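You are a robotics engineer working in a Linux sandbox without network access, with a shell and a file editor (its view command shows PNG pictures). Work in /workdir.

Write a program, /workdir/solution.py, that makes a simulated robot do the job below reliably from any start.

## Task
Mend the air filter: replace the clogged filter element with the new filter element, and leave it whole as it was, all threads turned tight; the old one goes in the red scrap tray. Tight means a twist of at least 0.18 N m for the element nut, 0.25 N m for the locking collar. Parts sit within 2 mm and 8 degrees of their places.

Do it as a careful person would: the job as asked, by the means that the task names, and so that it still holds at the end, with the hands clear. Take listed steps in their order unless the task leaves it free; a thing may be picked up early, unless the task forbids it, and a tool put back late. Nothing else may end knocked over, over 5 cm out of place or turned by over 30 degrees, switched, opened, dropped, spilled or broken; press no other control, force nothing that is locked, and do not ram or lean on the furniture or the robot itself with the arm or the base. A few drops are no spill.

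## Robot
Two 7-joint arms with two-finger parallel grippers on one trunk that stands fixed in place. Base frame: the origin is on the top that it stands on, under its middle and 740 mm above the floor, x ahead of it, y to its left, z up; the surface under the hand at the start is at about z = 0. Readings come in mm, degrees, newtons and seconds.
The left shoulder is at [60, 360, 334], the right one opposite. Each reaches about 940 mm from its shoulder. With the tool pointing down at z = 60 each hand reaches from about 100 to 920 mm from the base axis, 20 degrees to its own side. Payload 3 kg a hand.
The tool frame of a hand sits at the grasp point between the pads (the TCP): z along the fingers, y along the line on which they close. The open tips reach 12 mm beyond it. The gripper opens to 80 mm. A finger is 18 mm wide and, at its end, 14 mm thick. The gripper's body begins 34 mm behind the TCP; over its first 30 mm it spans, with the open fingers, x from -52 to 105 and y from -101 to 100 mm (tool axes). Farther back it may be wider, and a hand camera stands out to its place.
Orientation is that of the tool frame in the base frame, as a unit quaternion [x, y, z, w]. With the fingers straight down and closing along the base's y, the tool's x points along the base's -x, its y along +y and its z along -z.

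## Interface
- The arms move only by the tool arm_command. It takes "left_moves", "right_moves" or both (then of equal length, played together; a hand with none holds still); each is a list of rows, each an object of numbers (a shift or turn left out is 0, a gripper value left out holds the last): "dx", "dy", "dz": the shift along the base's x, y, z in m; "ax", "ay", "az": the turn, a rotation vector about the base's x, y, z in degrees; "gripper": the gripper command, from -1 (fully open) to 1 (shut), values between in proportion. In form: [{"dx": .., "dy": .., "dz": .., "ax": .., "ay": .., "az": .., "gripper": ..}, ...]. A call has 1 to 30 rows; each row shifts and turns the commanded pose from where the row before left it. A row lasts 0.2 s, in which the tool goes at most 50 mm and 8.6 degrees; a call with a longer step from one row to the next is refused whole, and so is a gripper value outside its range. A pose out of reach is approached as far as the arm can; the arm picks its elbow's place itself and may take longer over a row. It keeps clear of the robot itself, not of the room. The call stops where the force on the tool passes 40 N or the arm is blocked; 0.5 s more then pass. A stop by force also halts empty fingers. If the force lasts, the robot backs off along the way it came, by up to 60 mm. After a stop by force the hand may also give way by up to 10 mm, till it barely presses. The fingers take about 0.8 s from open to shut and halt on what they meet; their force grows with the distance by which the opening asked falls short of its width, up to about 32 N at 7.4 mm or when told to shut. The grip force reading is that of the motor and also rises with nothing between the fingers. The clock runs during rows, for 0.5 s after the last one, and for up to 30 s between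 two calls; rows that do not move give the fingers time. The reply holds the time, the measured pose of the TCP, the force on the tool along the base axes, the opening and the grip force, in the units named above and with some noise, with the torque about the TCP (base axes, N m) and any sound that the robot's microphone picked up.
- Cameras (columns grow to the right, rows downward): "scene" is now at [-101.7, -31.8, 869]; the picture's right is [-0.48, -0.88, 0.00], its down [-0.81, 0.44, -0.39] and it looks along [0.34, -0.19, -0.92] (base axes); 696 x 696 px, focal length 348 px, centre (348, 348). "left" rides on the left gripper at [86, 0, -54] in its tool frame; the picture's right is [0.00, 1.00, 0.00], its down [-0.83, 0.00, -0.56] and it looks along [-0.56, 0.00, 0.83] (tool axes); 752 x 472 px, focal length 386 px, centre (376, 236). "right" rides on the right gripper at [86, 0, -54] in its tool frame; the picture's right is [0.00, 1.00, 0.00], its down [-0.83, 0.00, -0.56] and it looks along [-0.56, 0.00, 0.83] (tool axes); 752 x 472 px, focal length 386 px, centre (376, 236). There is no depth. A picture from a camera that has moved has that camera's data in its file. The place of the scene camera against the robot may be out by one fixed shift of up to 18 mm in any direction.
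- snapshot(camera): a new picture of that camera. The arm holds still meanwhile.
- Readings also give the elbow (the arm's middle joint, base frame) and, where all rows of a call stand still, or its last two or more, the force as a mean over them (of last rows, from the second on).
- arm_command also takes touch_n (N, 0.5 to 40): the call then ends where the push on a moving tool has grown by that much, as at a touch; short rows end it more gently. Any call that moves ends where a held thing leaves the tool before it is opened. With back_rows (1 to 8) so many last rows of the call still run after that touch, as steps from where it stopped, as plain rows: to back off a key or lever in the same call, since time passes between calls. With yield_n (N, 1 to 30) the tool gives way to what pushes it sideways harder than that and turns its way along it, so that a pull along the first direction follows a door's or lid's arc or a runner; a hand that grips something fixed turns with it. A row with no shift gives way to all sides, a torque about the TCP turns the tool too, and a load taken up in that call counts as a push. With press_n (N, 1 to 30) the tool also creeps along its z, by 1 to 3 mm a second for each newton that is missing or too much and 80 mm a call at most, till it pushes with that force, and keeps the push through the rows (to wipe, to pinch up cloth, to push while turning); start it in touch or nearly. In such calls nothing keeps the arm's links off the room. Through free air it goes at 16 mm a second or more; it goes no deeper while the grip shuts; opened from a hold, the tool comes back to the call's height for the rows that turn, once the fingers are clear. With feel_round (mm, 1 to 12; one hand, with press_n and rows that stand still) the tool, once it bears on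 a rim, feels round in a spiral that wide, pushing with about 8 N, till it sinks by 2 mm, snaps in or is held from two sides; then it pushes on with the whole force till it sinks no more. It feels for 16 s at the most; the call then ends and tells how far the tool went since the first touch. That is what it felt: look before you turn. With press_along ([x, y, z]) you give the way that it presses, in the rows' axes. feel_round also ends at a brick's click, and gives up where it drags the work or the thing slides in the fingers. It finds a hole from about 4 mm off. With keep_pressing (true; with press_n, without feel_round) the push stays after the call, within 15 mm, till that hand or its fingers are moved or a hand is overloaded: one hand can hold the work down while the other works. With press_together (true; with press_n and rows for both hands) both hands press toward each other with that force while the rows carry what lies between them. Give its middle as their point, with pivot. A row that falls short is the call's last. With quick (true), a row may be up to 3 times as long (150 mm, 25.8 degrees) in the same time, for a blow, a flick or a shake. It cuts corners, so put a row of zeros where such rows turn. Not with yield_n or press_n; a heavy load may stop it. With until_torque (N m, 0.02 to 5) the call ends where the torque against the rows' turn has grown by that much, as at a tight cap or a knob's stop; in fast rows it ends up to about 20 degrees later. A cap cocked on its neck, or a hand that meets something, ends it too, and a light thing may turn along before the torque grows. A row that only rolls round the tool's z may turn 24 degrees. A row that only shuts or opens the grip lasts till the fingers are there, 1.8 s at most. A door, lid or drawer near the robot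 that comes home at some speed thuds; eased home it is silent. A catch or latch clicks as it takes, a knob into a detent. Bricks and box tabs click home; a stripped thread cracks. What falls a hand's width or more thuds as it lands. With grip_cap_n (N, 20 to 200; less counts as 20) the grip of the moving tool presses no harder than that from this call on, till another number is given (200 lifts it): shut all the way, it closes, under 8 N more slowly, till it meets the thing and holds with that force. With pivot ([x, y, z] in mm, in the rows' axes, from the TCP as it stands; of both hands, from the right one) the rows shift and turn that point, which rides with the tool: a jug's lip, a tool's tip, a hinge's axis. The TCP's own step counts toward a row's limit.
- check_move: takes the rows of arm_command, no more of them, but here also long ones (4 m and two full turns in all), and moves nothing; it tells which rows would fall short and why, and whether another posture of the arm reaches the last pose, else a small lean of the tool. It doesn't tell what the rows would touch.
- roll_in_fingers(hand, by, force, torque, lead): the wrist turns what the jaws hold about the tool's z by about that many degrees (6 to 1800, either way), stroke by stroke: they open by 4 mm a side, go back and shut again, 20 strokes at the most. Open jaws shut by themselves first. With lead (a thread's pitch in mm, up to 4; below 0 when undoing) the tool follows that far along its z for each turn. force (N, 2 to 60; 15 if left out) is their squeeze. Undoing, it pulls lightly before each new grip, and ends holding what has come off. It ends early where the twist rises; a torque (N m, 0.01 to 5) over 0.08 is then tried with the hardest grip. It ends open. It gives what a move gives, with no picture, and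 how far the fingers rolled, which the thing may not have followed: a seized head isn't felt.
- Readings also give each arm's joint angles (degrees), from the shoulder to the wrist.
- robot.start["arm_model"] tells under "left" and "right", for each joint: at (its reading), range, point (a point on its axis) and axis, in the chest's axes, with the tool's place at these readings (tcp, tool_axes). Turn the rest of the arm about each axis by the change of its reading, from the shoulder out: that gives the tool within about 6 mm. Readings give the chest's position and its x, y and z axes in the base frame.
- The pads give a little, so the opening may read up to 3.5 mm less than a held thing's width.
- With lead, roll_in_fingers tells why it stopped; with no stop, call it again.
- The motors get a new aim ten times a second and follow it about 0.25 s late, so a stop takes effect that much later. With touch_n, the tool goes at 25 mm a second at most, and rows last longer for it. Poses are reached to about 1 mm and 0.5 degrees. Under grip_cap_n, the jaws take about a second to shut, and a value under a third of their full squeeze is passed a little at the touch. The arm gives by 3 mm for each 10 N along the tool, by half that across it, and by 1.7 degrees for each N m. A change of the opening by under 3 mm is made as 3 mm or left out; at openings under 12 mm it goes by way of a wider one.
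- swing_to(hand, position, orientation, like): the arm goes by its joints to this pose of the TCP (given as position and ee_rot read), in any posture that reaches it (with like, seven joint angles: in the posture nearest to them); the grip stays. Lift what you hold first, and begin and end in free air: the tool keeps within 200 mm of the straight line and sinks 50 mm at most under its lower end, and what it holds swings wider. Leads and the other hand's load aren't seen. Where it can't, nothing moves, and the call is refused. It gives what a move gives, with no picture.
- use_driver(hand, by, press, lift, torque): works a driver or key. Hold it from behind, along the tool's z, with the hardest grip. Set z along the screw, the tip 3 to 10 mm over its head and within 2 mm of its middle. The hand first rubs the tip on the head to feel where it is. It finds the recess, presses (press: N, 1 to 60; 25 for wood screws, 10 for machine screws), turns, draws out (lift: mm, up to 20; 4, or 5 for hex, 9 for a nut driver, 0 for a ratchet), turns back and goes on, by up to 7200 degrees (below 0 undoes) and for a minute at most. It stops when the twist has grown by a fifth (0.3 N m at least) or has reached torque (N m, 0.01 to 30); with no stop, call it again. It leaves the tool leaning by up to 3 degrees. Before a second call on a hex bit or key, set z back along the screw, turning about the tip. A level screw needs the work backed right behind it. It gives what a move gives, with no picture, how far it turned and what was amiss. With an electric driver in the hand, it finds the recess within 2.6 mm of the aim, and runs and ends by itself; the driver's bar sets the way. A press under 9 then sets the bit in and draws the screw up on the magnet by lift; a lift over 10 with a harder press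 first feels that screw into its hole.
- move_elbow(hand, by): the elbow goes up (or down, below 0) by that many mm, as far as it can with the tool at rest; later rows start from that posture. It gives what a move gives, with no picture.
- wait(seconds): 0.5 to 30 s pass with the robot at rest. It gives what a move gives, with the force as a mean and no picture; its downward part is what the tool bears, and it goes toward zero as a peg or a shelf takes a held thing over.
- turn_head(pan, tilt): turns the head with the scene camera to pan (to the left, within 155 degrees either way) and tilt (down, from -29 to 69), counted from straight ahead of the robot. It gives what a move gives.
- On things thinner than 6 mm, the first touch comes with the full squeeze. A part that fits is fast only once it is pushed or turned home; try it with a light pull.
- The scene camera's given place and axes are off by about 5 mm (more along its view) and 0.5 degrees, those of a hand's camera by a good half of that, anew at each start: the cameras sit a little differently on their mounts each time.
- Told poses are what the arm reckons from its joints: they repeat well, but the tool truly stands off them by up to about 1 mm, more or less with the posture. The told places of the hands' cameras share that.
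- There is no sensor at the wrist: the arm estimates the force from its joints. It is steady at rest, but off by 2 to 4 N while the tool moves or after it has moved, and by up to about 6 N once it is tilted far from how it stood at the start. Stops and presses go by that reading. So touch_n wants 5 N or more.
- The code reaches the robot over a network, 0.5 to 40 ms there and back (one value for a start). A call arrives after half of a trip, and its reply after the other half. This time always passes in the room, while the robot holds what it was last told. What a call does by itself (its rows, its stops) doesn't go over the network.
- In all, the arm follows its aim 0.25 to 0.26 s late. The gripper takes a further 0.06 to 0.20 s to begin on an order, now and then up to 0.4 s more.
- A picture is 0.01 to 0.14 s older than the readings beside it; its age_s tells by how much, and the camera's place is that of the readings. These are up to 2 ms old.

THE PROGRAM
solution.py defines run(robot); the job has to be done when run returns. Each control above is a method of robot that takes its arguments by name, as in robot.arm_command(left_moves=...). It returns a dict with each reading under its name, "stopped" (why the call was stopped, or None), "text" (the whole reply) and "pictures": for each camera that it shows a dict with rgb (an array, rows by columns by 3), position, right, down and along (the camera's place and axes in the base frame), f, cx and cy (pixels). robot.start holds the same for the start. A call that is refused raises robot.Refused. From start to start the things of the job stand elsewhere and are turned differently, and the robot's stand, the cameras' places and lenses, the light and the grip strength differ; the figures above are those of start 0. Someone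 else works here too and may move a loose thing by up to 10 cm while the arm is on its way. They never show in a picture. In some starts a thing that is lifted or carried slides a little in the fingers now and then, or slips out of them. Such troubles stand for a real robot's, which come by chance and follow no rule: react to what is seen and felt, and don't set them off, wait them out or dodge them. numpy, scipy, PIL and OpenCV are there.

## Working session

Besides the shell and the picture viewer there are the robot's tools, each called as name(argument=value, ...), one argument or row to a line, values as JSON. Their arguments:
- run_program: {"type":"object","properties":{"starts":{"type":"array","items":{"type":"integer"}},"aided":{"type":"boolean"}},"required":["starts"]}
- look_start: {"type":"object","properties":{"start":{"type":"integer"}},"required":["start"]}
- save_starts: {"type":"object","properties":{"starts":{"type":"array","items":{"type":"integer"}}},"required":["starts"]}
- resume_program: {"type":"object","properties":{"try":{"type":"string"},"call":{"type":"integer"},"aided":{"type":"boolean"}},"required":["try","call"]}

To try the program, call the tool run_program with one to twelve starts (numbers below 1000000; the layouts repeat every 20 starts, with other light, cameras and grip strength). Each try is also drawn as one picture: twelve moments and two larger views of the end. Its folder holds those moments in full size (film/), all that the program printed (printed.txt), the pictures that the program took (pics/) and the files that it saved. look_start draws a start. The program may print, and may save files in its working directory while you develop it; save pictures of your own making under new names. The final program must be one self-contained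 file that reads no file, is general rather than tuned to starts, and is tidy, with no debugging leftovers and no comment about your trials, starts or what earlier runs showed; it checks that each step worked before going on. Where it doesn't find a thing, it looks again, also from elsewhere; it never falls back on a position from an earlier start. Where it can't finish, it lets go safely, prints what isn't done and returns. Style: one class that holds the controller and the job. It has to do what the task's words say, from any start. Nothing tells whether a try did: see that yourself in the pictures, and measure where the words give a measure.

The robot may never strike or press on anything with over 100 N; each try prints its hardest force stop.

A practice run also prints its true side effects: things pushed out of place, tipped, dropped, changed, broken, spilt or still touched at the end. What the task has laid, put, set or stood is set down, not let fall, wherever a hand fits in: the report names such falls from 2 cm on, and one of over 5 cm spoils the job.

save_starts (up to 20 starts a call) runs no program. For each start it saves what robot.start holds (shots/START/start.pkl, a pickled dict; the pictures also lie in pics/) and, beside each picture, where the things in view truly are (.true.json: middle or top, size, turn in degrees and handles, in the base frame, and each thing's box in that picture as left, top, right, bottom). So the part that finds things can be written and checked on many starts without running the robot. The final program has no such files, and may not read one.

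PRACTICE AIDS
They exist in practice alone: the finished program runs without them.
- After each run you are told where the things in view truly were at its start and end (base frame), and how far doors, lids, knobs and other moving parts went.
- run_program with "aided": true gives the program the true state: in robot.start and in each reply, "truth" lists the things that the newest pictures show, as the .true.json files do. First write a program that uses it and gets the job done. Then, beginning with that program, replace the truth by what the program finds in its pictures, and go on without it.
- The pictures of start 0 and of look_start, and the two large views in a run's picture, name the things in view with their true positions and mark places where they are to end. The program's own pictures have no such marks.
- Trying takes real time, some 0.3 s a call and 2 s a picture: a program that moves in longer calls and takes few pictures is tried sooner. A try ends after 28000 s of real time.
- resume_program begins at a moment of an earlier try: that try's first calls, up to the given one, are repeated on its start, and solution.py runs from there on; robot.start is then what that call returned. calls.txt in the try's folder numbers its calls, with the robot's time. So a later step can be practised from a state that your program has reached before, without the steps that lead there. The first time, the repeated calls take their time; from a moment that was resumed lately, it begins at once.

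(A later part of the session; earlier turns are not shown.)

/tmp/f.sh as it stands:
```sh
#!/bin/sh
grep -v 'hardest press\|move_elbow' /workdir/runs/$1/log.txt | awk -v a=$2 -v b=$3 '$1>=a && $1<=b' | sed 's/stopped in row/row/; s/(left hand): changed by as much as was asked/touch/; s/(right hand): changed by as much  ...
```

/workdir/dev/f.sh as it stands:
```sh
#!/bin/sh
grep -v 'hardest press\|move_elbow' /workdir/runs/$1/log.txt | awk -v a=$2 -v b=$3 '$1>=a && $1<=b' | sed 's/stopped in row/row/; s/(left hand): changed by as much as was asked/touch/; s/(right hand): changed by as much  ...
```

```bash
cd /workdir && sh dev/f.sh 050_start142 490 705 210 | head -50; echo ...; sh dev/f.sh 050_start142 1510 1580 210; echo ...; sh dev/f.sh 050_start142 1694 2075 210 | head -110
```

```text
 490 534.5 look p020 [ 300.1 -309.2 158.4 -161. 0. 0. ] nut [ 0.4 -0.8]; baffle [-3.3 -0.6]; new element [-1.1 1.5]
 492 536.4 held seal [ 0.7 -0.6 9.4 0. ] tcp [ 291.5 -312.8 34.4] w 23.2
 493 539.4 {'touch_n': 6} p [ 292.1 -312.9 13. ] F [-0.8, 1.5, 2.8] Tz -0.12 w 23.2 row 13 touch
 496 541.3 look p021 [ 292.1 -312.9 35.6 -161. 0. 0. ] nut [ 6. -2.6]; seal [-0.3 0.2]
 496 541.3 done {'seal': ([293.0, -313.0, 4.0], -108.0, 0)}
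 496 541.3 >> bring old element tray left
 498 541.3 plan left [ 179.4 59.5 100. -143.3 0. 0. ]
 503 547.9 >> take old element [ 179.4 59.5 100. -143.3 0. 0. ] left
 506 554.4 held old element [ 0.9 -0.1 12.2 0. ] tcp [179.3 59.4 164.2] w 24.0
 510 556.0 look p022 [ 179.5 -102.3 175. -137.2 0. 0. ] tray [-3.5 -1.5]; nut [-3. 1.]; baffle [-4.9 -1.9]; seal [-6.4 1.3]; new element [-2. -0.1]
 513 561.0 {'touch_n': 6} p [ 167.8 -114.1 34.3] F [-1.4, -0.6, 1.8] Tz -0.29 w 24.0 row 14 touch
 516 563.2 look p023 [ 167.8 -114.1 68.3 -137.3 0.2 0.2] tray [-3.3 -2.4]; nut [-1.4 3.6]; baffle [-3.8 -0.2]; old element [-0.1 -0.9]; new element [-0.6 -0.9]
 516 563.2 done {'old element': ([168.0, -112.0, 22.0], -85.0, 0)}
 516 563.2 >> bring new element filter left
 519 563.2 plan left [ 8.4 -104.9 30. -126.3 0. 0. ]
 525 568.1 look p024 [ 8.4 -104.9 165. -126.3 0. 0. ] nut [-5.8 0.1]; new element [-1.4 -1.3]
 528 569.8 look p025 [ 8.4 -104.9 64. -126.3 0. 0. ] new element [ 0.1 -0.3]
 531 572.0 >> take new element [ 9.1 -104.3 30. -126.3 0. 0. ] left
 532 573.9 {'touch_n': 8} p [ 8.9 -103.7 43.7] F [-0.5, 0.6, 1.5] Tz -0.24 w 46.0 left hand out of reach, approached as far as the arm can: row 5 (row 5: the arm would meet the robot's body; short by 4.0 mm and
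 532 573.9 !! FAIL in take : the fingers did not get down to the new element
 532 573.9 >> empty_hand left
 533 575.4 wait {'seconds': 1.0} p [ 9. -103.8 43.8] F [-0.6, 0.6, 1.5] Tz -0.25 w 46.0 
 536 580.4 >> search new element left
 543 583.7 look p026 [ 9.1 -54.3 310. -90. 0. 0. ] tray [-4.5 -4.2]; nut [-4.4 -2.3]; baffle [-6.4 -1.4]; seal [-6.8 -2.3]; new element [-1.5 -3.5]
 555 583.7 inspect new element [ 7.5 -107.6 18. ] p026 None true [9.0, -104.0, 18.0] 0
 563 583.7 inspect new element [177.6 2.3 18. ] p026 None true [9.0, -104.0, 18.0] 0
 569 586.9 look p027 [ 70. 80. 310. 0. 0. 0.] tray [-0.1 -2.3]; bowl [ 2.2 -4.9]; nut [ 0.2 -1.9]; baffle [ 1.8 -6.1]; seal [ 0.2 -4.5]; new element [ 2.2 -0.8]
 572 588.5 look p028 [220. -70. 310. 0. 0. 0.] tray [10.7 -5.1]; nut [ 2.7 -1.6]; baffle [ 2.5 -3.5]; seal [ 1.7 -3. ]
 584 596.9 inspect new element [ 226.5 -267.1 18. ] p031 None true [9.0, -104.0, 18.0] 0
 588 604.4 look p032 [ 220. -220. 310. 0. 0. 0.] tray [ 9.8 -4.7]; nut [ 3.2 -2.1]; baffle [ 2.5 -2.4]; seal [ 1.3 -2.2]
 591 606.5 look p033 [217.3 78.7 308. -0. -0.5 -0.2] tray [ 8.9 -3.8]; bowl [ 1.8 -3.1]; nut [ 1. -0.8]
 595 608.1 look p034 [370. -70. 310. 0. 0. 0.] bowl [ 2.4 -1.8]
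 598 610.4 look p035 [220. 230. 310. 0. 0. 0.] 
 601 614.0 look p036 [ 370. -220. 310. 0. 0. 0.] bowl [ 3.9 -0.7]
 604 616.8 look p037 [370. 80. 310. 0. 0. 0.] 
 607 618.2 look p038 [370. 230. 310. 0. 0. 0.] 
 610 622.6 look p039 [ 163.3 -45. 310. -150. 0. 0. ] tray [-4.5 -0.7]; nut [-5.1 0.6]; baffle [-6.3 1.8]; seal [-7.7 0.3]; old element [-3.8 -1.3]; new element [-4.3 0.2]
 622 637.5 inspect new element [ 323.7 -213.4 18. ] p043 None true [9.0, -104.0, 18.0] 0
 634 637.5 inspect new element [ -55.3 -462.2 18. ] p043 None true [9.0, -104.0, 18.0] 0
 637 640.6 look p044 [ 163.3 -195. 310. -150. 0. 0. ] tray [-3.4 -1.3]; nut [-3.6 -0.4]; baffle [-4.8 -0.5]; seal [-6.2 0.1]; old element [-3. -1.5]; new element [-2.9 0.7]
 640 642.7 look p045 [ 163.3 105. 310. -150. 0. 0. ] tray [-4.2 3.4]; nut [-5.4 4.9]; baffle [-7.1 1.1]; new element [-4.3 2. ]
 652 656.2 inspect new element [ 310.6 -173.1 18. ] p049 None true [9.0, -104.0, 18.0] 0
 655 659.2 look p050 [ 313.3 -45. 310. -150. 0. 0. ] tray [-3.2 1.8]; bowl [-4.7 -0.2]; nut [-3. 3.2]; baffle [-6. 0.3]; seal [-5.1 4.1]; new element [-4. 2.2]
 658 660.7 look p051 [ 313.3 -195. 310. -150. 0. 0. ] tray [-2.3 -1. ]; bowl [-4. -2.4]; nut [-2.5 0.6]; baffle [-3.4 0.7]; seal [-5.1 0.3]; new element [-3.6 2. ]
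 670 674.2 inspect new element [319.4 -90. 18. ] p055 None true [9.0, -104.0, 18.0] 0
 673 677.3 look p056 [ 313.3 105. 310. -150. 0. 0. ] tray [-3.9 5.3]; bowl [-5.8 1.8]; nut [-4.3 5.3]; baffle [-7.6 1. ]; seal [-6.6 7.4]; new element [-4.1 3. ]
 677 679.2 look p057 [ 463.3 -45. 315. -150. 0. 0. ] tray [-1.1 2.9]; nut [-2. 3.6]; baffle [-6.9 0.6]; new element [-5.1 3.2]
 680 681.5 look p058 [ 313.3 255. 310. -150. 0. 0. ] tray [ 163.1 -103. ]; nut [-4.8 9.6]; baffle [-8.2 3.7]; new element [-4.5 4.1]
 692 697.5 inspect new element [ 229.5 -229.8 18. ] p062 None true [9.0, -104.0, 18.0] 0
 695 700.8 look p063 [ 463.3 -195. 310. -150. 0. 0. ] tray [0.1 0.8]; nut [-0.7 2.6]; baffle [-5.7 0.9]; seal [-3.9 2.5]; new element [-4.4 4.1]
...
1510 1355.6 look p254 [ 463.3 255. 315. -150. 0. 0. ] tray [ 162.8 -102.7]; new element [-5.2 4. ]
1510 1355.6 !! FAIL in search : the new element was not found
1510 1355.6 >> empty_hand left
1511 1357.3 wait {'seconds': 1.0} p [462.3 254.1 316. ] F [-0.7, -2.0, 3.5] Tz -0.07 w 80.0 
1514 1359.5 >> search new element left
1522 1364.8 look p255 [ 53.8 -100. 310. -180. 0. 0. ] new element [-3.1 1.2]
1535 1371.0 inspect new element [ 6. -102.8 18. ] p257 (array([ 7.7, -103.3, 18.4]), [0.0, 0.0, 1.0]) true [9.0, -104.0, 18.0] 0
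1542 1377.9 >> take new element [ 7.7 -103.3 30.4 -225. 0. 0. ] left
1543 1379.0 {'touch_n': 8} p [ 7.9 -103.5 50.4] F [-0.6, -1.4, 1.3] Tz -0.06 w 45.0 left hand out of reach, approached as far as the arm can: row 3 (row 3: the arm would meet the robot's body; short by 5.0 mm a
1543 1379.0 !! FAIL in take : the fingers did not get down to the new element
1543 1379.0 >> empty_hand left
1544 1380.5 wait {'seconds': 1.0} p [ 7.9 -103.4 50.4] F [-0.6, -1.3, 1.3] Tz -0.06 w 45.0 
1547 1385.2 >> search new element left
1555 1388.6 look p258 [ 57.7 -103.3 310. -180. 0. 0. ] new element [-2.9 1.8]
1568 1393.3 inspect new element [ 6.1 -102.3 18. ] p260 (array([ 9. , -103. , 19.5]), [0.0, 0.0, 1.0]) true [9.0, -104.0, 18.0] 0
1576 1398.0 >> take new element [ 9. -103. 31.5 -255. 0. 0. ] left
1577 1399.3 {'touch_n': 8} p [ 9.1 -102.6 46.4] F [-0.2, -1.6, 3.7] Tz -0.14 w 45.0 left hand out of reach, approached as far as the arm can: row 4 (row 4: the arm would meet the robot's body; short by 4.0 mm a
1577 1399.3 !! FAIL in take : the fingers did not get down to the new element
1577 1399.3 >> empty_hand left
1578 1400.8 wait {'seconds': 1.0} p [ 9.1 -102.6 46.5] F [-0.2, -1.6, 3.7] Tz -0.14 w 45.0 
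...
1694 1465.3 {'touch_n': 8} p [ 8.8 -103.5 48.2] F [0.0, 0.2, 2.5] Tz -0.1 w 45.0 left hand out of reach, approached as far as the arm can: row 3 (row 3: the arm would meet the robot's body; short by 3.0 mm and 
1694 1465.3 !! FAIL in take : the fingers did not get down to the new element
1694 1465.3 >> empty_hand left
1695 1466.8 wait {'seconds': 1.0} p [ 8.8 -103.4 48.2] F [0.0, 0.2, 2.5] Tz -0.11 w 45.0 
1698 1471.9 >> search new element left
1706 1476.3 look p270 [ 58.6 -102.8 310. -180. 0. 0. ] new element [-2.8 1.6]
1719 1481.1 inspect new element [ 6.2 -102.4 18. ] p272 (array([ 8.1, -103. , 18.7]), [0.0, 0.0, 1.0]) true [9.0, -104.0, 18.0] 0
1813 1487.0 >> take new element [ 8.1 -103. 30.7 -225. 0. -10. ] left
1816 1490.7 held new element [ 4. -0.3 12.7 0. ] tcp [ 7.5 -103. 51.2] w 23.2
1816 1490.7 pick_up True level -10.0
1845 1496.4 look p273 [ 418.9 -312.7 175. -199.6 0. -10. ] bowl [-0.6 -0.2]; seal [-1.6 2.4]
1848 1501.3 {'touch_n': 6} p [ 371.2 -297.4 31.4] F [-0.8, 0.0, 3.9] Tz -0.09 w 23.2 row 13 touch
1850 1503.5 >> search new element left
1856 1514.1 look p274 [ 322. -296. 310. 0. 0. 0.] bowl [ 4.1 -2.8]; seal [ 2.1 -1.2]; new element [ 2. -2.4]
1868 1524.5 inspect new element [ 375. -299.4 18. ] p278 (array([ 372.1, -297.9, 19.6]), [0.0, 0.0, 1.0]) true [373.0, -297.0, 18.0] 0
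1870 1524.5 plan left [ 372.1 -297.9 30. -214.6 0. 0. ]
1875 1528.8 look p279 [ 413.9 -326.8 165. -214.6 0. 0. ] tray [11.7 -1.8]; nut [4.6 1.3]; baffle [-2.3 3.5]; seal [-0.2 2.7]; new element [-1.7 1.4]
1878 1530.6 look p280 [ 372.1 -297.9 64. -214.6 0. 0. ] new element [-0.9 -0.3]
1883 1534.3 >> take new element [ 372.1 -297.3 30. -214.6 0. 0. ] left
1886 1538.3 held new element [ 0.3 -0.1 11.5 0. ] tcp [ 372.6 -296.9 49.5] w 23.4
1894 1551.4 {'touch_n': 7} p [179.7 59.8 99.1] F [-1.1, 0.0, 3.7] Tz -0.05 w 23.3 row 30 touch
1897 1553.7 done {'new element': ([180.0, 60.0, 88.0], -127.0, 0)}
1897 1553.7 >> bring seal filter left
1899 1553.7 plan left [ 292.8 -310.3 13.4 -145.8 0. 0. ]
1904 1558.1 look p282 [ 334.9 -281.8 165. -145.8 0. 0. ] bowl [-0.5 -3.6]; nut [ 0.5 -0.3]; baffle [-3.6 -1. ]; seal [-2.9 -0.1]
1907 1559.7 look p283 [ 292.8 -310.3 36. -145.8 0. 0. ] nut [ 4.9 -2.1]; seal [-0.8 -0.1]
1909 1561.2 >> take seal [ 292.2 -313.1 13.4 -145.8 0. 0. ] left
1912 1565.4 held seal [ 0.7 -0.8 9.4 0. ] tcp [ 291.8 -313. 33.4] w 20.9
1920 1575.7 {'touch_n': 7} p [179.8 58.5 119.3] F [-1.6, 0.4, 4.2] Tz -0.2 w 23.2 row 16 touch
1923 1577.6 done {'seal': ([180.0, 60.0, 110.0], -91.0, 0)}
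1923 1577.6 >> bring baffle filter left
1927 1577.6 plan left [ 224.4 -281. 13.2 -195.6 0. 0. ]
1932 1582.0 look p285 [ 273.4 -294.7 165. -195.6 0. 0. ] tray [ 1.9 -0.6]; bowl [-1.9 -2.4]; nut [0.6 0.2]; baffle [-0.7 0.6]; old element [-1.5 0.9]
1935 1583.6 look p286 [ 224.4 -281. 36. -195.6 0. 0. ] baffle [-2.4 -0.3]
1938 1585.9 >> take baffle [ 225.6 -280.3 13.2 -195.6 0. 0. ] left
1941 1589.4 held baffle [ 2.6 -0.5 8.7 0. ] tcp [ 225.3 -279.8 32.7] w 29.8
1948 1597.0 {'touch_n': 7} p [178.9 59.1 139.3] F [-1.0, -0.3, 2.5] Tz -0.07 w 29.8 row 7 touch
1949 1600.2 {'press_n': 8, 'feel_round': 5, 'press_along': [0, 0, -1]} p [177.9 59. 126.9] F [-1.2, 1.0, 3.8] Tz -0.18 w 29.8 row 2 (left hand): it sank and bears again, or is held from two sides the left tool 
1952 1602.0 done {'baffle': ([180.0, 60.0, 118.0], -135.0, 0)}
1952 1602.0 >> bring nut filter left
1954 1602.0 plan left [ 179.6 -231.8 14.7 -123.6 0. 0. ]
1958 1605.3 look p288 [ 207.7 -189.4 165. -123.6 0. 0. ] tray [-2.6 -3.4]; bowl [-3.7 -2.7]; nut [-1.6 -1.4]; old element [-0.7 -3.4]
1961 1607.1 look p289 [ 179.6 -231.8 43. -123.6 0. 0. ] nut [-0.2 -0.7]
1963 1608.6 >> take nut [ 178.8 -232.7 14.7 -123.6 0. 0. ] left
1966 1612.8 held nut [ 2.6 -0.1 6.7 0. ] tcp [ 178.7 -233.2 33.7] w 24.2
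1970 1619.7 {'touch_n': 7} p [179.1 58.9 142. ] F [-1.4, 1.9, 2.7] Tz -0.08 w 24.2 row 6 touch
1971 1622.7 {} p [180.5 58.5 141.9] F [-0.8, 0.6, 2.2] Tz -0.05 w 24.1 row 13 (left hand): passed its limit at 40 N (the readings are from after the stop)
1971 1622.7 !! FAIL in fit : the left hand did not get through (row 13 (left hand): the force on the tool passed its limit at 40 N (the readings are from after the stop))
1971 1622.7 >> empty_hand left
1972 1624.2 wait {'seconds': 1.0} p [180.4 58.5 141.9] F [-1.4, 0.8, 1.5] Tz -0.05 w 24.1 
1973 1625.1 !! SLID nut [ 0.2 -0.2 10.8 0. ] tcp [180.2 59.8 145.8] w 24.1
1973 1625.1 {} p [180.2 59.8 145.8] F [-0.5, -2.6, 3.9] Tz -0.16 w 24.1 row 3 (left hand): passed its limit at 40 N (the readings are from after the stop)
1977 1626.4 !! SLID nut [90.8 -9.1 24.4 0. ] tcp [181.1 -31.3 159.2] w 0.0
1977 1626.4 {} p [181.1 -31.3 159.2] F [-0.2, 1.0, 1.8] Tz -0.08 w 0.0 row 4 (left hand): the held thing left the tool
1977 1626.4 !! FAIL in set_down : the left hand did not get through (row 4 (left hand): the held thing left the tool)
1977 1626.4 >> empty_hand left
1978 1627.9 wait {'seconds': 1.0} p [181. -30.9 159. ] F [-0.9, 0.1, 2.3] Tz -0.08 w 0.0 
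1981 1631.4 >> search nut left
1988 1634.7 look p290 [ 178.8 -182.7 310. -90. 0. 0. ] old element [-1. -4.5]
1991 1637.5 look p291 [ 228.8 -232.7 310. -180. 0. 0. ] tray [-2. 1.1]; old element [-3.8 1.4]
1995 1642.6 look p292 [ 220. -220. 310. 0. 0. 0.] tray [10.2 -4.6]; old element [ 4.1 -1.9]
1998 1644.3 look p293 [ 70. -70. 310. 0. 0. 0.] tray [ 1.8 -2.2]; bowl [ 2.6 -4. ]
2010 1654.3 inspect nut [185.7 59.3 132. ] p297 (array([179.9, 59.7, 138.3]), [0.32, 0.12, 0.94]) true [180.0, 60.0, 135.0] 0
2015 1660.0 >> take nut [ 181.4 60.2 144.3 -160. 0. -10. ] left
2018 1664.4 held nut [ 1.7 -0.3 16.5 0. ] tcp [181.2 60.1 151.5] w 23.8
2018 1664.4 {} p [181.2 60.1 151.5] F [-1.4, 0.4, 3.9] Tz -0.11 w 23.8 row 2 (left hand): passed its limit at 40 N (the readings are from after the stop)
2018 1664.4 !! FAIL in take : the left hand did not get through (row 2 (left hand): the force on the tool passed its limit at 40 N (the readings are from after the stop))
2018 1664.4 >> empty_hand left
2019 1665.9 wait {'seconds': 1.0} p [181.2 60.1 151.5] F [-1.3, 0.5, 4.0] Tz -0.1 w 23.8 
2020 1666.8 !! SLID nut [ 7.1 0.1 50. 0. ] tcp [181.2 60.6 185.5] w 0.0
2020 1666.8 {} p [181.2 60.6 185.5] F [0.1, 1.4, 2.6] Tz -0.17 w 0.0 row 3 (left hand): the held thing left the tool
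2029 1669.8 !! SLID nut [ 154.3 -219.3 -0.5 0. ] tcp [ 210.2 -205.2 160.9] w 0.0
2030 1669.8 look p298 [ 209.6 -205.9 159.7 -138.5 0. -10. ] tray [-2.7 -3. ]; old element [-1.8 -3.1]
2032 1673.2 !! SLID nut [ 172.8 -218.9 -129.8 0. ] tcp [ 179.4 -231.5 36.7] w 0.0
2032 1673.2 !! FAIL in set_down : the nut did not come down on the bench
2032 1673.2 >> empty_hand left
2033 1674.7 wait {'seconds': 1.0} p [ 179.6 -231.5 36.7] F [-2.6, -1.2, 3.5] Tz -0.16 w 0.0 
2036 1679.8 >> search nut left
2042 1685.3 look p299 [129.9 59.7 310. 0. 0. 0. ] tray [ 0.9 -2.2]; bowl [ 1.4 -4. ]
2054 1695.0 inspect nut [184.8 58.2 132. ] p303 (array([179.6, 59.5, 137.8]), [-0.15, 0.55, 0.82]) true [180.0, 60.0, 135.0] 0
2059 1702.6 >> take nut [178.9 62.1 141.7 -75. 0. 0. ] left
2062 1707.0 held nut [-4.5 -0.2 11. 0. ] tcp [179. 64.4 146. ] w 24.1
2062 1707.0 {} p [179. 64.4 146. ] F [-0.4, 0.5, 2.0] Tz -0.14 w 24.1 row 2 (left hand): passed its limit at 40 N (the readings are from after the stop)
2062 1707.0 !! FAIL in take : the left hand did not get through (row 2 (left hand): the force on the tool passed its limit at 40 N (the readings are from after the stop))
2062 1707.0 >> empty_hand left
2063 1708.5 wait {'seconds': 1.0} p [179. 64.4 146. ] F [-0.8, 1.3, 1.6] Tz -0.14 w 24.0 
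2064 1709.4 !! SLID nut [-4. -0.2 51.2 0. ] tcp [179.1 64. 186.2] w 0.0
2064 1709.4 {} p [179.1 64. 186.2] F [-0.9, -0.2, 2.9] Tz -0.18 w 0.0 row 3 (left hand): the held thing left the tool
2068 1711.4 !! SLID nut [ 234.3 -161.3 24.7 0. ] tcp [ 185. -224.4 159.2] w 0.0
2069 1711.4 look p304 [ 185.1 -224.4 159.7 -123.5 0. 0. ] 
2071 1713.4 !! SLID nut [ 243.9 -161. -99.1 0. ] tcp [ 180.2 -232.5 36.7] w 0.0
2071 1713.4 !! FAIL in set_down : the nut did not come down on the bench
2071 1713.4 >> empty_hand left
2072 1714.9 wait {'seconds': 1.0} p [ 180. -232.1 36.6] F [-1.3, 2.2, 2.7] Tz -0.22 w 0.0 
2075 1719.9 END cpu 45 {'new element': ([180.0, 60.0, 88.0], -127.0, 0), 'bowl': ([324.0, -168.0, 55.0], -130.0, 0), 'guard': ([324.0, -168.0, 44.0], -130.0, 0), 'nut': ([180.0, 60.0, 135.0], 105.0, 0), 'collar
```

```bash
cd /workdir; wc -l dev/core.py; sed -n 1,620p dev/core.py
```

```text
1271 dev/core.py
"""Mend the air filter: swap the clogged element for the new one and close the filter again.

Lengths are in mm and angles in degrees. A pose is [x, y, z, yaw, roll, tilt] of a TCP. With all
three angles 0 the fingers point down and the hand's camera is on the robot's side; tilt lifts the
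camera's side of the hand. The place of a part is the middle of its underside.
"""
from collections import namedtuple

import cv2
import numpy as np
from scipy.optimize import least_squares
from scipy.spatial.transform import Rotation

UP = np.array([0.0, 0.0, 1.0])
SIDE = {'left': 1, 'right': -1}
OTHER = {'left': 'right', 'right': 'left'}

# seat: height of the underside in the filter; grip: TCP over the underside; squeeze: grip force;
# mark: radius, bottom and top of the coloured cylinder by which the cameras know the part.
Part = namedtuple('Part', 'colour mark radius height seat grip width squeeze')
PARTS = {
    'bowl': Part('brass', (5.4, 99.3, 109), 30, 109, 56, 97.5, 38, 200),  # with guard and collar
    'nut': Part('brass', (12.5, 5, 15), 13, 15, 122, 14.7, 24.4, 200),
    'baffle': Part('blue', (15.2, 0, 7.6), 15.5, 8, 114, 13.2, 29.6, 200),
    'seal': Part('red', (12, 0, 8), 12, 8, 106, 13.4, 21.5, 20),
    'old element': Part('brown', (11.8, 0, 36), 12, 36, 70, 30, 23, 200),
    'new element': Part('white', (11.8, 0, 36), 12, 36, 70, 30, 23, 200),
}
HOUSING = ((62, 0, 11), (40, 11, 44), (26, 44, 56), (17, 56, 70), (4, 70, 128))  # radius, bottom, top
STUD_TOP = 128
TRAY_FLOOR, TRAY_RIM = 4, 22

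# grip: height of the TCP on it when tight; length: degrees from tight to free; tight: the least twist
# in N m; stop: the twist that ends a stroke; firm: the twist that ends the last, slow turn.
Thread = namedtuple('Thread', 'width grip pitch length tight stop firm')
THREADS = {'collar': Thread(58, 61, 1.5, 1080, 0.25, 0.5, 0.7),
           'nut': Thread(24.4, 136.7, 1.25, 1520, 0.18, 0.28, 0.45)}
NUT_SWING = 240
COLLAR_TILT = 79
LEAFLET_SLOPE = np.radians(55)

# Boxes in the tool frame (lowest corner, highest corner): palm, body, camera and wrist.
HAND = (((-35, -101, -44), (32, 101, -34)), ((-52, -101, -110), (32, 101, -42)),
        ((32, -45, -80), (105, 45, -34)), ((-50, -50, -280), (50, 50, -110)))
CAMERA = np.array([86.0, 0.0, -54.0])
FOLDED = 305  # with the wrist nearer than this to the shoulder, the elbow has to swing aside
EASY_JOINTS = [43, -15, 0, 125, 0, 60, 0]  # elbow on top, wrist straight
FINGER_ROW = 325  # the fingers fill a hand's picture from this row down

CELL = 4
GRID = np.stack(np.meshgrid(np.arange(-60, 700, CELL), np.arange(-520, 520, CELL), 0.0,
                            indexing='ij'), -1)[:, :, 0]

View = namedtuple('View', 'eye axes focal centre charts')


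def pose(point, yaw=0.0, tilt=0.0):
    return np.array([*point, yaw, 0.0, tilt], float)


def raised(p, by):
    return p + np.array([0, 0, by, 0, 0, 0])[:len(p)]


def at_height(p, z):
    return raised(p, z - p[2])


def attitude(poses):
    return Rotation.from_euler('ZXY', np.asarray(poses)[..., 3:] + [0, 0, 180], degrees=True)


def wrist(poses):
    return np.asarray(poses)[..., :3] - attitude(poses).apply([0, 0, 207])


def shoulder(hand):
    return np.array([60.0, 360 * SIDE[hand], 334])


def heading(azimuth):
    angle = np.radians(azimuth)
    return np.stack([np.cos(angle), np.sin(angle), 0 * angle], -1)


def apart(a, b):
    return np.linalg.norm(np.asarray(a)[..., :2] - np.asarray(b)[..., :2], axis=-1)


def ramp(values, low, high):
    return np.clip((values - low) / (high - low), 0, 1)


def disc(radius):
    return cv2.getStructuringElement(cv2.MORPH_ELLIPSE, (2 * int(radius) + 1,) * 2)


def cylinder(base, radius, bottom, top, axis=UP, rings=2, count=32):
    """Points on rings round a cylinder."""
    across = np.cross(axis, [1, 0, 0] if abs(axis[0]) < 0.7 else [0, 1, 0])
    across /= np.linalg.norm(across)
    ring = radius * heading(np.arange(count) * 360 / count) @ [across, np.cross(axis, across), axis]
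    return np.vstack([base + ring + along * axis for along in np.linspace(bottom, top, rings)])


def project(view, points):
    local = (points - view.eye) @ view.axes.T
    return view.centre + view.focal * local[..., :2] / np.maximum(local[..., 2:], 5)


def ground(view, pixels, z):
    """Where the rays through these pixels come down to the height z."""
    flat = (pixels - view.centre) / view.focal
    rays = np.concatenate([flat, np.ones_like(flat[..., :1])], -1) @ view.axes
    return view.eye + rays * (z - view.eye[2]) / np.minimum(rays[..., 2:], -0.02)


def outline(view, points):
    return cv2.convexHull(project(view, points).astype(np.float32))[:, 0]


def sample(view, colour, points):
    """How much of the colour the picture shows at these points; nan outside it."""
    pixels = project(view, points).astype(np.float32).reshape(len(points), -1, 2)
    values = cv2.remap(view.charts[colour], pixels, None, cv2.INTER_NEAREST, borderValue=np.nan)
    return values.reshape(points.shape[:-1])


def blobs(mask):
    return cv2.findContours(mask.astype(np.uint8), cv2.RETR_EXTERNAL, cv2.CHAIN_APPROX_NONE)[0]


def filled(outlines, shape):
    return cv2.drawContours(np.zeros(shape, np.float32), outlines, -1, 1, cv2.FILLED)


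def with_glare(chart, glare):
    """Add the glaring patches that lie on things of this colour."""
    both = cv2.morphologyEx((glare | (chart > 0.5)).astype(np.uint8), cv2.MORPH_CLOSE, disc(2))
    labels = cv2.connectedComponents(both)[1]
    shares = np.bincount(labels.ravel(), chart.ravel()) / np.bincount(labels.ravel())
    return np.maximum(chart, glare & (shares > 0.2)[labels])


class FilterMender:
    def __init__(self, robot):
        self.robot = robot
        self.readings = robot.start
        self.aim = {hand: np.zeros(6) for hand in SIDE}
        for hand in SIDE:
            self.aim[hand] = self.measured(hand)
        self.hand = 'left'                    # the hand at work; the other one rests
        self.held = None
        self.level = 0.0                      # tilt of the hand at which the held part is upright
        self.mount = {hand: np.zeros(6) for hand in SIDE}  # corrections of the cameras' places
        self.wood = {}                        # the bench's hue in each camera
        self.axes = {}                        # foot of the filter's axis, as each hand finds it
        self.fitted = ['old element', 'seal', 'baffle', 'nut', 'bowl']
        self.places = {}                      # loose parts
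        self.parked = {}                      # where they were set down
        self.awkward = []                     # places where a part could not be taken
        self.tray = None                      # corners of the tray's rim
        self.free = None                      # mm to the nearest thing, for each cell of the bench
        self.fixtures = np.zeros((0, 3))      # points on the leaflet and on other work
        self.leaflet = None
        self.wall = 630                       # x of the wall behind the bench
        self.bowl_turn = 0.0
        self.undone = {'collar': 0, 'nut': 0}  # degrees from tight
        self.loose = set()                    # threads that were felt to be free
        self.missed = []                      # grasps that failed
        self.retries = 16

    # ------------------------------------------------------------------ motion

    def call(self, tool, **arguments):
        self.readings = getattr(self.robot, tool)(**arguments)
        return self.readings

    def command(self, rows, **options):
        return self.call('arm_command', **{self.hand + '_moves': rows}, **options)

    def measured(self, hand=None):
        hand = hand or self.hand
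        point = self.readings[hand + '_position']
        turn = Rotation.from_quat(self.readings[hand + '_ee_rot'])
        yaw, roll, tilt = (turn * Rotation.from_euler('y', 180, degrees=True)).as_euler('ZXY', degrees=True)
        near = self.aim[hand][3]
        if tilt < 60:
            near = self.middle_yaw(point, hand) + SIDE[hand] * (self.readings[hand + '_joint angles'][6] + 45)
        return np.array([*point, yaw + 360 * round((near - yaw) / 360), roll, tilt])

    def middle_yaw(self, point, hand=None):
        """The yaw at which the wrist has the most room both ways."""
        x, y = point[:2] - shoulder(hand or self.hand)[:2]
        return np.degrees(np.arctan2(y, x)) - 45 * SIDE[hand or self.hand]

    def rows(self, way, step, turn):
        poses = [self.aim[self.hand]]
        for goal in way:
            change = goal - poses[-1]
            count = np.ceil(max(np.linalg.norm(change[:3]) / step, np.linalg.norm(change[3:]) / turn) - 1e-3)
            poses.extend(np.linspace(poses[-1], goal, int(count) + 1)[1:])
        if len(poses) == 1:
            return [{}]
        turns = attitude(poses)
        steps = np.hstack([np.diff(poses, axis=0)[:, :3] / 1000,
                           (turns[1:] * turns[:-1].inv()).as_rotvec(degrees=True)])
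        return [dict(zip(('dx', 'dy', 'dz', 'ax', 'ay', 'az'), map(float, row))) for row in steps]

    def move(self, *way, step=45, turn=8.2, **options):
        """Follow the way; tells whether the hand came to its end."""
        rows = self.rows(way, step, turn)
        arrived = True
        while rows and arrived:
            reply = self.command(rows[:30], **options)
            arrived = not reply['stopped'] and 'out of reach' not in reply['text']
            rows = rows[30:]
        self.aim[self.hand] = way[-1].copy()
        error = np.abs(self.measured() - way[-1]).max()
        if error > 2.5 or not arrived:
            self.aim[self.hand] = self.measured()
        return arrived and error < 8

    def go(self, *way, **options):
        if not self.move(*way, **options):
            reason = (self.readings['stopped'] or 'it fell short').split(';')[0]
            raise RuntimeError('the %s hand did not get through (%s)' % (self.hand, reason))

    def settle(self, goal):
        """Go to a pose in free air and take out what the arm is off by."""
        self.go(goal)
        for _ in range(4):
            error = self.measured() - goal
            if np.linalg.norm(error[:2]) < 0.5 and np.abs(error[2:]).max() < 0.9:
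                break
            self.aim[self.hand] = self.measured()
            self.go(goal)

    def reachable(self, *way):
        """Whether the arm can follow the way, and keeps off the walls behind and right of the bench."""
        wrists = wrist(np.linspace([self.aim[self.hand], *way[:-1]], way, 5)[1:].reshape(-1, 6))
        if wrists[:, 0].max() > self.wall - 110 or self.hand == 'right' and self.elbow_out(wrists).max() > 60:
            return False
        rows = self.rows(way, 600, 40)
        try:
            return 'fall short' not in self.robot.check_move(**{self.hand + '_moves': rows})['text']
        except self.robot.Refused:
            return False

    def elbow_out(self, wrists):
        """How far the elbow stands out beside the shoulder with the wrist at these points."""
        x, y, z = (wrists - shoulder(self.hand)).T
        ahead = np.hypot(x, y) - 88
        span = np.hypot(ahead, z)
        bend = np.arccos(np.clip((span ** 2 + 326 ** 2 - 393 ** 2) / (2 * 326 * span), -1, 1))
        return SIDE[self.hand] * 326 * np.cos(bend + np.arctan2(z, ahead)) * y / np.hypot(x, y)

    def grip(self, width, **options):
        self.command([{'gripper': float(1 - width / 40)}], **options)
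        return self.readings[self.hand + '_grip_width']

    def route(self, goal):
        """Up and across to above the goal, at a height where hand and load clear all things."""
        lowest = 145 + (PARTS[self.held].grip if self.held else 20) + 40 * ('bowl' in self.fitted)
        start = self.aim[self.hand]
        for height in np.arange(lowest, 340, 25):
            way = [at_height(start, max(start[2], height)), at_height(goal, max(goal[2], height))]
            if all(self.clearance(step, 80, self.fixtures) > 30 for step in np.linspace(*way, 10)):
                break
        return way

    def raise_elbow(self):
        """Keep the elbow on top, away from walls and leaflet."""
        if self.readings[self.hand + '_elbow'][2] < 565:
            self.call('move_elbow', hand=self.hand, by=150)

    def come_clear(self):
        """Rise from wherever the hand has stopped; an arm that has wound itself up is swung free."""
        here = self.aim[self.hand] = self.measured()
        self.move(at_height(here, max(here[2], 290)), step=15)
        home = pose([380, 60 * SIDE[self.hand], 380], -43 * SIDE[self.hand])
        if not self.reachable(home):
            self.call('swing_to', hand=self.hand, position=home[:3].tolist(),
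                      orientation=attitude(home).as_quat().tolist(), like=EASY_JOINTS)
            self.aim[self.hand] = self.measured()

    def use(self, hand):
        """Put the other hand away and work with this one; both go in a wide arc round their shoulders."""
        self.hand = OTHER[hand]
        here, rest = self.aim[self.hand], pose([480, 360 * SIDE[self.hand], 600])
        if np.abs(here - rest).max() > 10:
            inside = here[0] < 400 and here[1] * SIDE[self.hand] < 250
            bend = [pose([450, 140 * SIDE[self.hand], 430])] if inside else []
            self.go(at_height(here, max(here[2], 290)), *bend, rest)
        self.hand = hand
        if self.aim[hand][2] > 580:
            self.go(pose([450, 140 * SIDE[hand], 430]))

    # ------------------------------------------------------------------ vision

    def snapshot(self):
        picture = self.robot.snapshot(camera=self.hand)['pictures'][self.hand]
        axes = np.array([picture['right'], picture['down'], picture['along']], float)
        view = View(np.array(picture['position'], float), axes, picture['f'],
                    np.array([picture['cx'], picture['cy']]) - 0.5, {})
        logs = np.log(cv2.GaussianBlur(picture['rgb'].astype(np.float32), (0, 0), 0.8) + 6)
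        tones = np.dstack([logs[..., 0] - logs[..., 1], logs[..., 1] - logs[..., 2], logs.mean(2)])
        few = tones[:320:4, ::4].reshape(-1, 3)
        if self.hand not in self.wood:
            self.wood[self.hand] = np.median(few[few[:, 1] > np.percentile(few[:, 1], 40)], axis=0)
        wood = self.wood[self.hand]
        for _ in range(2):
            like = few[apart(few, wood) < 0.06]
            wood = np.median(like, axis=0) if len(like) > 500 else wood
        warm, yellow, light = np.moveaxis(tones - wood, 2, 0)
        grey = -warm - yellow
        red, blue, dark = ramp(warm, 0.35, 0.55), ramp(grey, 0.65, 0.95), ramp(-light, 0.55, 0.85)
        paint = red * ramp(-yellow, -0.2, -0.1)
        rusty = np.maximum(ramp(warm, 0.07, 0.15), filled(blobs(paint > 0.5), paint.shape))
        view.charts.update(
            red=paint, blue=blue,
            brass=with_glare(ramp(yellow, 0.12, 0.3) * (1 - red), picture['rgb'][..., :2].min(2) > 225),
            white=ramp(grey, 0.11, 0.22) * (1 - blue) * (1 - dark),
< truncated lines 326-347 >
...edge = outline(view, cylinder(place, radius, bottom, top, axis))
            band, pad = max(2, round(2 * view.focal / depth)), int(limit * view.focal / depth) + 2
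            corner = np.floor(edge.min(0)) - band - 1
            size = (edge.max(0) - corner + band + 3).astype(int)
            shape = np.zeros(4 * size[::-1], np.uint8)
            cv2.fillConvexPoly(shape, np.round(4 * (edge - corner) + 1.5).astype(np.int32), 255)
            shape = cv2.resize(shape, size, interpolation=cv2.INTER_AREA).astype(np.float32)
            inner, outer = shape - cv2.erode(shape, disc(band)), cv2.dilate(shape, disc(band)) - shape
            patch = cv2.warpAffine(chart, np.c_[np.eye(2), pad - corner], size + 2 * pad)
            score = cv2.matchTemplate(patch, inner / inner.sum() - outer / outer.sum(), cv2.TM_CCORR)
            _, quality, _, (u, v) = cv2.minMaxLoc(score[1:-1, 1:-1])
            shift = np.array([u + 1.0 - pad, v + 1.0 - pad])
            for i, (a, b, c) in enumerate((score[v + 1, u:u + 3], score[v:v + 3, u + 1])):
                shift[i] += np.clip((c - a) / (2 * max(2 * b - a - c, 1e-6)), -0.5, 0.5)
            place = place + ground(view, pixel + shift, middle[2]) - middle
        return place, quality

    def spot(self, view, name, least=0.4):
        """Places on the bench where the picture shows this part, the best fit first."""
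        part = PARTS[name]
        radius, bottom, top = part.mark
        mask = cv2.morphologyEx(view.charts[part.colour], cv2.MORPH_CLOSE, disc(1)) > 0.5
        found = []
        for blob in blobs(mask):
            hull = cv2.convexHull(blob)
            area = cv2.contourArea(hull)
            if area < 25:
                continue
            middle = ground(view, (hull[:, 0].min(0) + hull[:, 0].max(0)) / 2, (bottom + top) / 2)
            place = at_height(middle, 0)
            if not self.open_bench(view, name, middle):
                continue
            if 0.3 < area / cv2.contourArea(outline(view, cylinder(place, *part.mark))) < 2.5:
                place, quality = self.match(view, name, place, 10)
                if quality > least and (name != 'bowl' or self.shows_collar(view, place)):
                    found.append((place, quality))
        return sorted(found, key=lambda entry: -entry[1])

    def open_bench(self, view, name, point):
        """Whether the point lies on the bench and is seen beside the things that might mislead."""
        if not (-50 < point[0] < 680 and -500 < point[1] < self.axis[1] + 300):
            return False
        if name != 'bowl' and len(self.fixtures) and apart(self.fixtures[self.fixtures[:, 2] > 30], point).min() < 15:
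            return False
        covers = [cylinder(self.axis, 40, 11, 44)] if name != 'bowl' else []
        covers += [cylinder(place, PARTS[other].radius, 0, PARTS[other].height)
                   for other, place in self.others(name).items() if PARTS[other].colour == PARTS[name].colour]
        if self.leaflet is not None and name != 'bowl':
            covers.append(self.leaflet[self.leaflet[:, 2] < view.eye[2] - 20])
        pixel = tuple(map(float, project(view, point)))
        return all(cv2.pointPolygonTest(outline(view, cover), pixel, False) < 0 for cover in covers)

    @staticmethod
    def shows_collar(view, place):
        ring = cylinder(place, 28.5, 8, 15)
        near = ring[(ring - place)[:, :2] @ (view.eye - place)[:2] > 0]
        return np.nan_to_num(sample(view, 'black', near)).mean() > 0.35

    def spot_toppled(self, view):
        """Knob and axis of the bowl, wherever the picture shows it lying on its side."""
        ways = heading(np.arange(0, 360, 2))

        def share(colour, knob, alongs, acrosses, up):
            points = [knob - along * ways + across * np.cross(UP, ways) + up * UP
                      for along in alongs for across in acrosses]
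            return np.mean(sample(view, colour, np.array(points)) > 0.3, axis=0)
        for blob in blobs(view.charts['brass'] > 0.5):
            knob = ground(view, blob[:, 0].mean(0), 21)
            if cv2.contourArea(blob) > 20 and self.open_bench(view, 'bowl', knob):
                score = (share('wood', knob, (35, 55, 75), (-38, -30, 30, 38), 5)
                         - share('wood', knob, (35, 55, 75), (-20, -10, 0, 10, 20), 5))
                score *= share('black', knob, (89, 96), (-16, -8, 0, 8, 16), 34) > 0.35
                if score.max() > 0.5:
                    way = (score > 0.85 * score.max()) @ ways
                    yield knob, way / np.linalg.norm(way) - 0.08 * UP

    def spot_tray(self, view):
        for blob in blobs(cv2.morphologyEx(view.charts['red'], cv2.MORPH_CLOSE, disc(2)) > 0.4):
            if self.held == 'seal' and blob[:, 0, 1].max() > FINGER_ROW:
                continue
            rim = ground(view, blob[:, 0].astype(float), TRAY_RIM - 6)
            box = cv2.minAreaRect(rim[:, :2].astype(np.float32))
            if 88 < min(box[1]) and max(box[1]) < 135 and box[0][0] > -50:
                self.tray = np.c_[cv2.boxPoints(box), np.full(4, TRAY_RIM)]
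                return True
        return False

    @staticmethod
    def in_tray(view, place):
        """Whether the picture shows the tray's red all round this place."""
        return np.nanmean(sample(view, 'red', cylinder(at_height(place[:3], TRAY_FLOOR), 19, 0, 0)) > 0.2) > 0.6

    def seated(self, view, name):
        """Whether the picture shows the part in its place in the filter."""
        lift = self.undone[name] / 360 * THREADS[name].pitch if name == 'nut' else 0
        place, quality = self.match(view, name, raised(self.seat(name), lift), 8)
        return quality > 0.25 and apart(place, self.axis) < 5

    def look(self):
        """Take a picture and bring the places of the loose things up to date."""
        view = self.snapshot()
        seen = ['tray'] if self.spot_tray(view) else []
        for name in PARTS:
            if name in self.fitted or name == self.held:
                continue
            last = self.places.get(name)
            found = self.spot(view, name)
            if last is not None:
                place, quality = self.match(view, name, last, 6)
                found = [(place, quality)] if quality > 0.4 else [f for f in found if apart(f[0], last) < 140]
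            if found:
                self.places[name] = found[0][0]
                seen.append(name)
        return view, seen

    # ------------------------------------------------------------------ the bench

    @property
    def axis(self):
        return self.axes.get(self.hand, self.axes['left'])

    def seat(self, name):
        return raised(self.axis, PARTS[name].seat)

    def others(self, name):
        """Places of all parts but this one and the one in the hand."""
        places = {**self.places, **{other: self.seat(other) for other in self.fitted}}
        return {other: place for other, place in places.items() if other not in (name, self.held)}

    @staticmethod
    def viewpoint(eye, yaw, tilt):
        """The pose that puts the hand's camera at this point."""
        return pose(eye - attitude(pose(eye, yaw, tilt)).apply(CAMERA), yaw, tilt)

    def survey(self):
        """Look over the bench from above, and find the filter, the tray and the new element."""
        self.use('left')
        self.grip(80)
        seen, wood, red = (np.zeros(GRID.shape[:2], bool) for _ in range(3))
        for stations in (((240, 0, 34), (240, 0, 8)), ((260, 200, 30), (260, 200, 8)), ((300, -130, 30), (300, -130, 8))):
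            views = []
            for x, y, tilt in stations:
                self.go(self.viewpoint(np.array([x, y, 520.0]), 0, tilt))
                view = self.snapshot()
                clear = project(view, GRID)[..., 1] < FINGER_ROW
                shown = sample(view, 'wood', GRID)
                seen |= clear & ~np.isnan(shown)
                wood |= clear & (shown > 0.5)
                red |= clear & (sample(view, 'red', GRID) > 0.3)
                self.spot_tray(view)
                views.append(view)
            things = seen & ~wood & ~red
            if self.find_filter(things, wood | red):
                break
        else:
            raise RuntimeError('the filter was not found')
        self.map_bench(things, wood)
        for view in views:
            for place, _ in self.spot(self.corrected(view, self.mount['left']), 'new element')[:1]:
                self.places.setdefault('new element', place)
        if self.tray is None:
            self.find_tray()
        if 'new element' not in self.places:
            self.places['new element'] = at_height(self.search('new element')[0], 0)

    def find_filter(self, things, bare):
        """Try the islands of the filter's size, until one shows the bowl's brass knob."""
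        def share(mask, kernel):
            return cv2.filter2D(mask.astype(np.float32), -1, kernel / kernel.sum(), borderType=cv2.BORDER_CONSTANT)
        ring = disc(95 / CELL) - np.pad(disc(75 / CELL), 95 // CELL - 75 // CELL)
        score = share(things, disc(40 / CELL)) * share(bare, ring)
        while score.max() > 0.55:
            guess = GRID.reshape(-1, 3)[score.argmax()]
            score[apart(GRID, guess) < 80] = 0
            if not self.reachable(pose(raised(guess, 260))):
                continue
            self.go(pose(raised(guess, 350)), pose(raised(guess, 260)) - [40, 0, 0, 0, 0, 0])
            view = self.snapshot()
            place, quality = self.match(view, 'bowl', raised(guess, PARTS['bowl'].seat), 35)
            if quality > 0.3 and self.shows_collar(view, raised(place, -6)):
                self.calibrate(at_height(place, 0))
                return True
        return False

    def calibrate(self, guess):
        """See the knob from several sides: that gives the filter's axis and the camera's true place."""
        middle = PARTS['bowl'].seat + np.mean(PARTS['bowl'].mark[1:])
        self.mount[self.hand] = np.zeros(6)
        views, pixels = [], []
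        for yaw, height, back in ((0, 290, 50), (0, 197, 0), (-88, 197, 0), (-176, 197, 0), (-176, 290, 50)):
            yaw *= SIDE[self.hand]
            goal = pose(raised(guess, height) - back * heading(yaw), yaw)
            if not self.reachable(goal):
                continue
            self.go(goal)
            view = self.snapshot()
            place, quality = self.match(view, 'bowl', raised(guess, PARTS['bowl'].seat), 16)
            if quality > 0.3:
                views.append(view)
                pixels.append(project(view, at_height(place, middle)))

        def errors(values):
            knob = np.array([*values[6:], middle])
            misses = [project(self.corrected(v, values[:6]), knob) - p for v, p in zip(views, pixels)]
            return np.concatenate([*misses, values[:3] / 3, values[3:6] / 0.3])
        if len(views) < 3:
            raise RuntimeError('the knob of the bowl was not seen well')
        values = least_squares(errors, np.r_[np.zeros(6), guess[:2]], loss='soft_l1').x
        self.mount[self.hand] = values[:6]
        self.axes[self.hand] = np.array([*values[6:], 0.0])

    def map_bench(self, things, wood):
        """Note where the bench is bare, where the leaflet leans and where other work stands."""
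        bare = cv2.morphologyEx(wood.astype(np.uint8), cv2.MORPH_CLOSE, disc(1))
        self.free = CELL * cv2.distanceTransform(np.pad(bare, 1), cv2.DIST_L2, 5)[1:-1, 1:-1]
        self.wall = GRID[self.free > 20][:, 0].max(initial=self.wall - 20) + 20
        things = things & (apart(GRID, self.axis) > 85) & (GRID[..., 0] > 170)
        things = cv2.morphologyEx(things.astype(np.uint8), cv2.MORPH_OPEN, disc(22 / CELL))
        points = [np.zeros((0, 3))]
        for blob in blobs(things):
            edge = GRID[blob[:, 0, 1], blob[:, 0, 0]]
            normals = heading(np.arange(-35, 35.1, 0.5))
            depths = normals @ edge.T
            touching = depths < depths.min(1, keepdims=True) + 6
            best = touching.sum(1).argmax()
            normal, foot = normals[best], edge[touching[best]]
            along = np.cross(UP, normal)
            if np.ptp(foot @ along) > 280:
                slope = normal * np.cos(LEAFLET_SLOPE) + UP * np.sin(LEAFLET_SLOPE)
                self.leaflet = np.array([np.mean(foot @ normal) * normal + s * along + t * slope
                                         for t in np.arange(0, 340, 15)
                                         for s in np.arange(min(foot @ along) - 12, max(foot @ along) + 22, 15)])
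                points.append(self.leaflet)
            else:
                points.extend(edge[::3] + z * UP for z in (10, 40, 70, 100))
        self.fixtures = np.vstack(points)

    def sweep(self, centre):
        """Pictures of the bench from many sides, beginning round this point."""
        spots = sorted(((x, y) for x in (120, 270, 420) for y in (-220, -70, 80, 230)),
                       key=lambda spot: apart(spot, centre))
        looks = [(centre, yaw) for yaw in (0, -90, -180)] + [(spot, yaw) for yaw in (0, -150) for spot in spots]
        for spot, yaw in looks:
            yaw *= SIDE[self.hand]
            way = self.route(pose(np.array([spot[0], spot[1], 310]) - 50 * heading(yaw), yaw))
            if self.reachable(*way):
                self.go(*way)
                yield self.look()[0]

    def find_tray(self):
        if not any(map(self.spot_tray, self.sweep(self.axis))):
            raise RuntimeError('the tray was not found')

    def obstacles(self, name=None, housing=True):
        """Points on all things but the named part."""
        solids = [(self.axis, *size) for size in HOUSING] if housing else []
        for other, place in self.others(name).items():
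            if other == 'bowl' and (housing or other not in self.fitted):
                solids += [(place, 30, 0, 17), (place, 24, 17, 84), (place, 19, 84, 107)]
            elif other not in self.fitted or housing:
                solids.append((place, PARTS[other].radius, 0, PARTS[other].height))
        points = [cylinder(*solid, rings=2 + int(solid[3] - solid[2]) // 15, count=8 + int(solid[1]) // 2)
                  for solid in solids]
        if self.tray is not None:
            points.append(np.linspace(self.tray, np.roll(self.tray, 1, 0), 10).reshape(-1, 3))
        return np.vstack([self.fixtures, *points])

    def clearance(self, goal, opening, points):
        """The least room between the points and the hand at this pose, with wrist and forearm."""
        points = points[apart(points, goal) < 460]
        local = (points - goal[:3]) @ attitude(goal).as_matrix()
        fingers = ((-10, -opening / 2 - 20, -34), (10, opening / 2 + 20, 12))
        room = 100.0
        for low, high in (fingers, *HAND):
            outside = np.maximum(low - local, local - high)
            gaps = np.linalg.norm(np.maximum(outside, 0), axis=1) + np.minimum(outside.max(1), 0)
```

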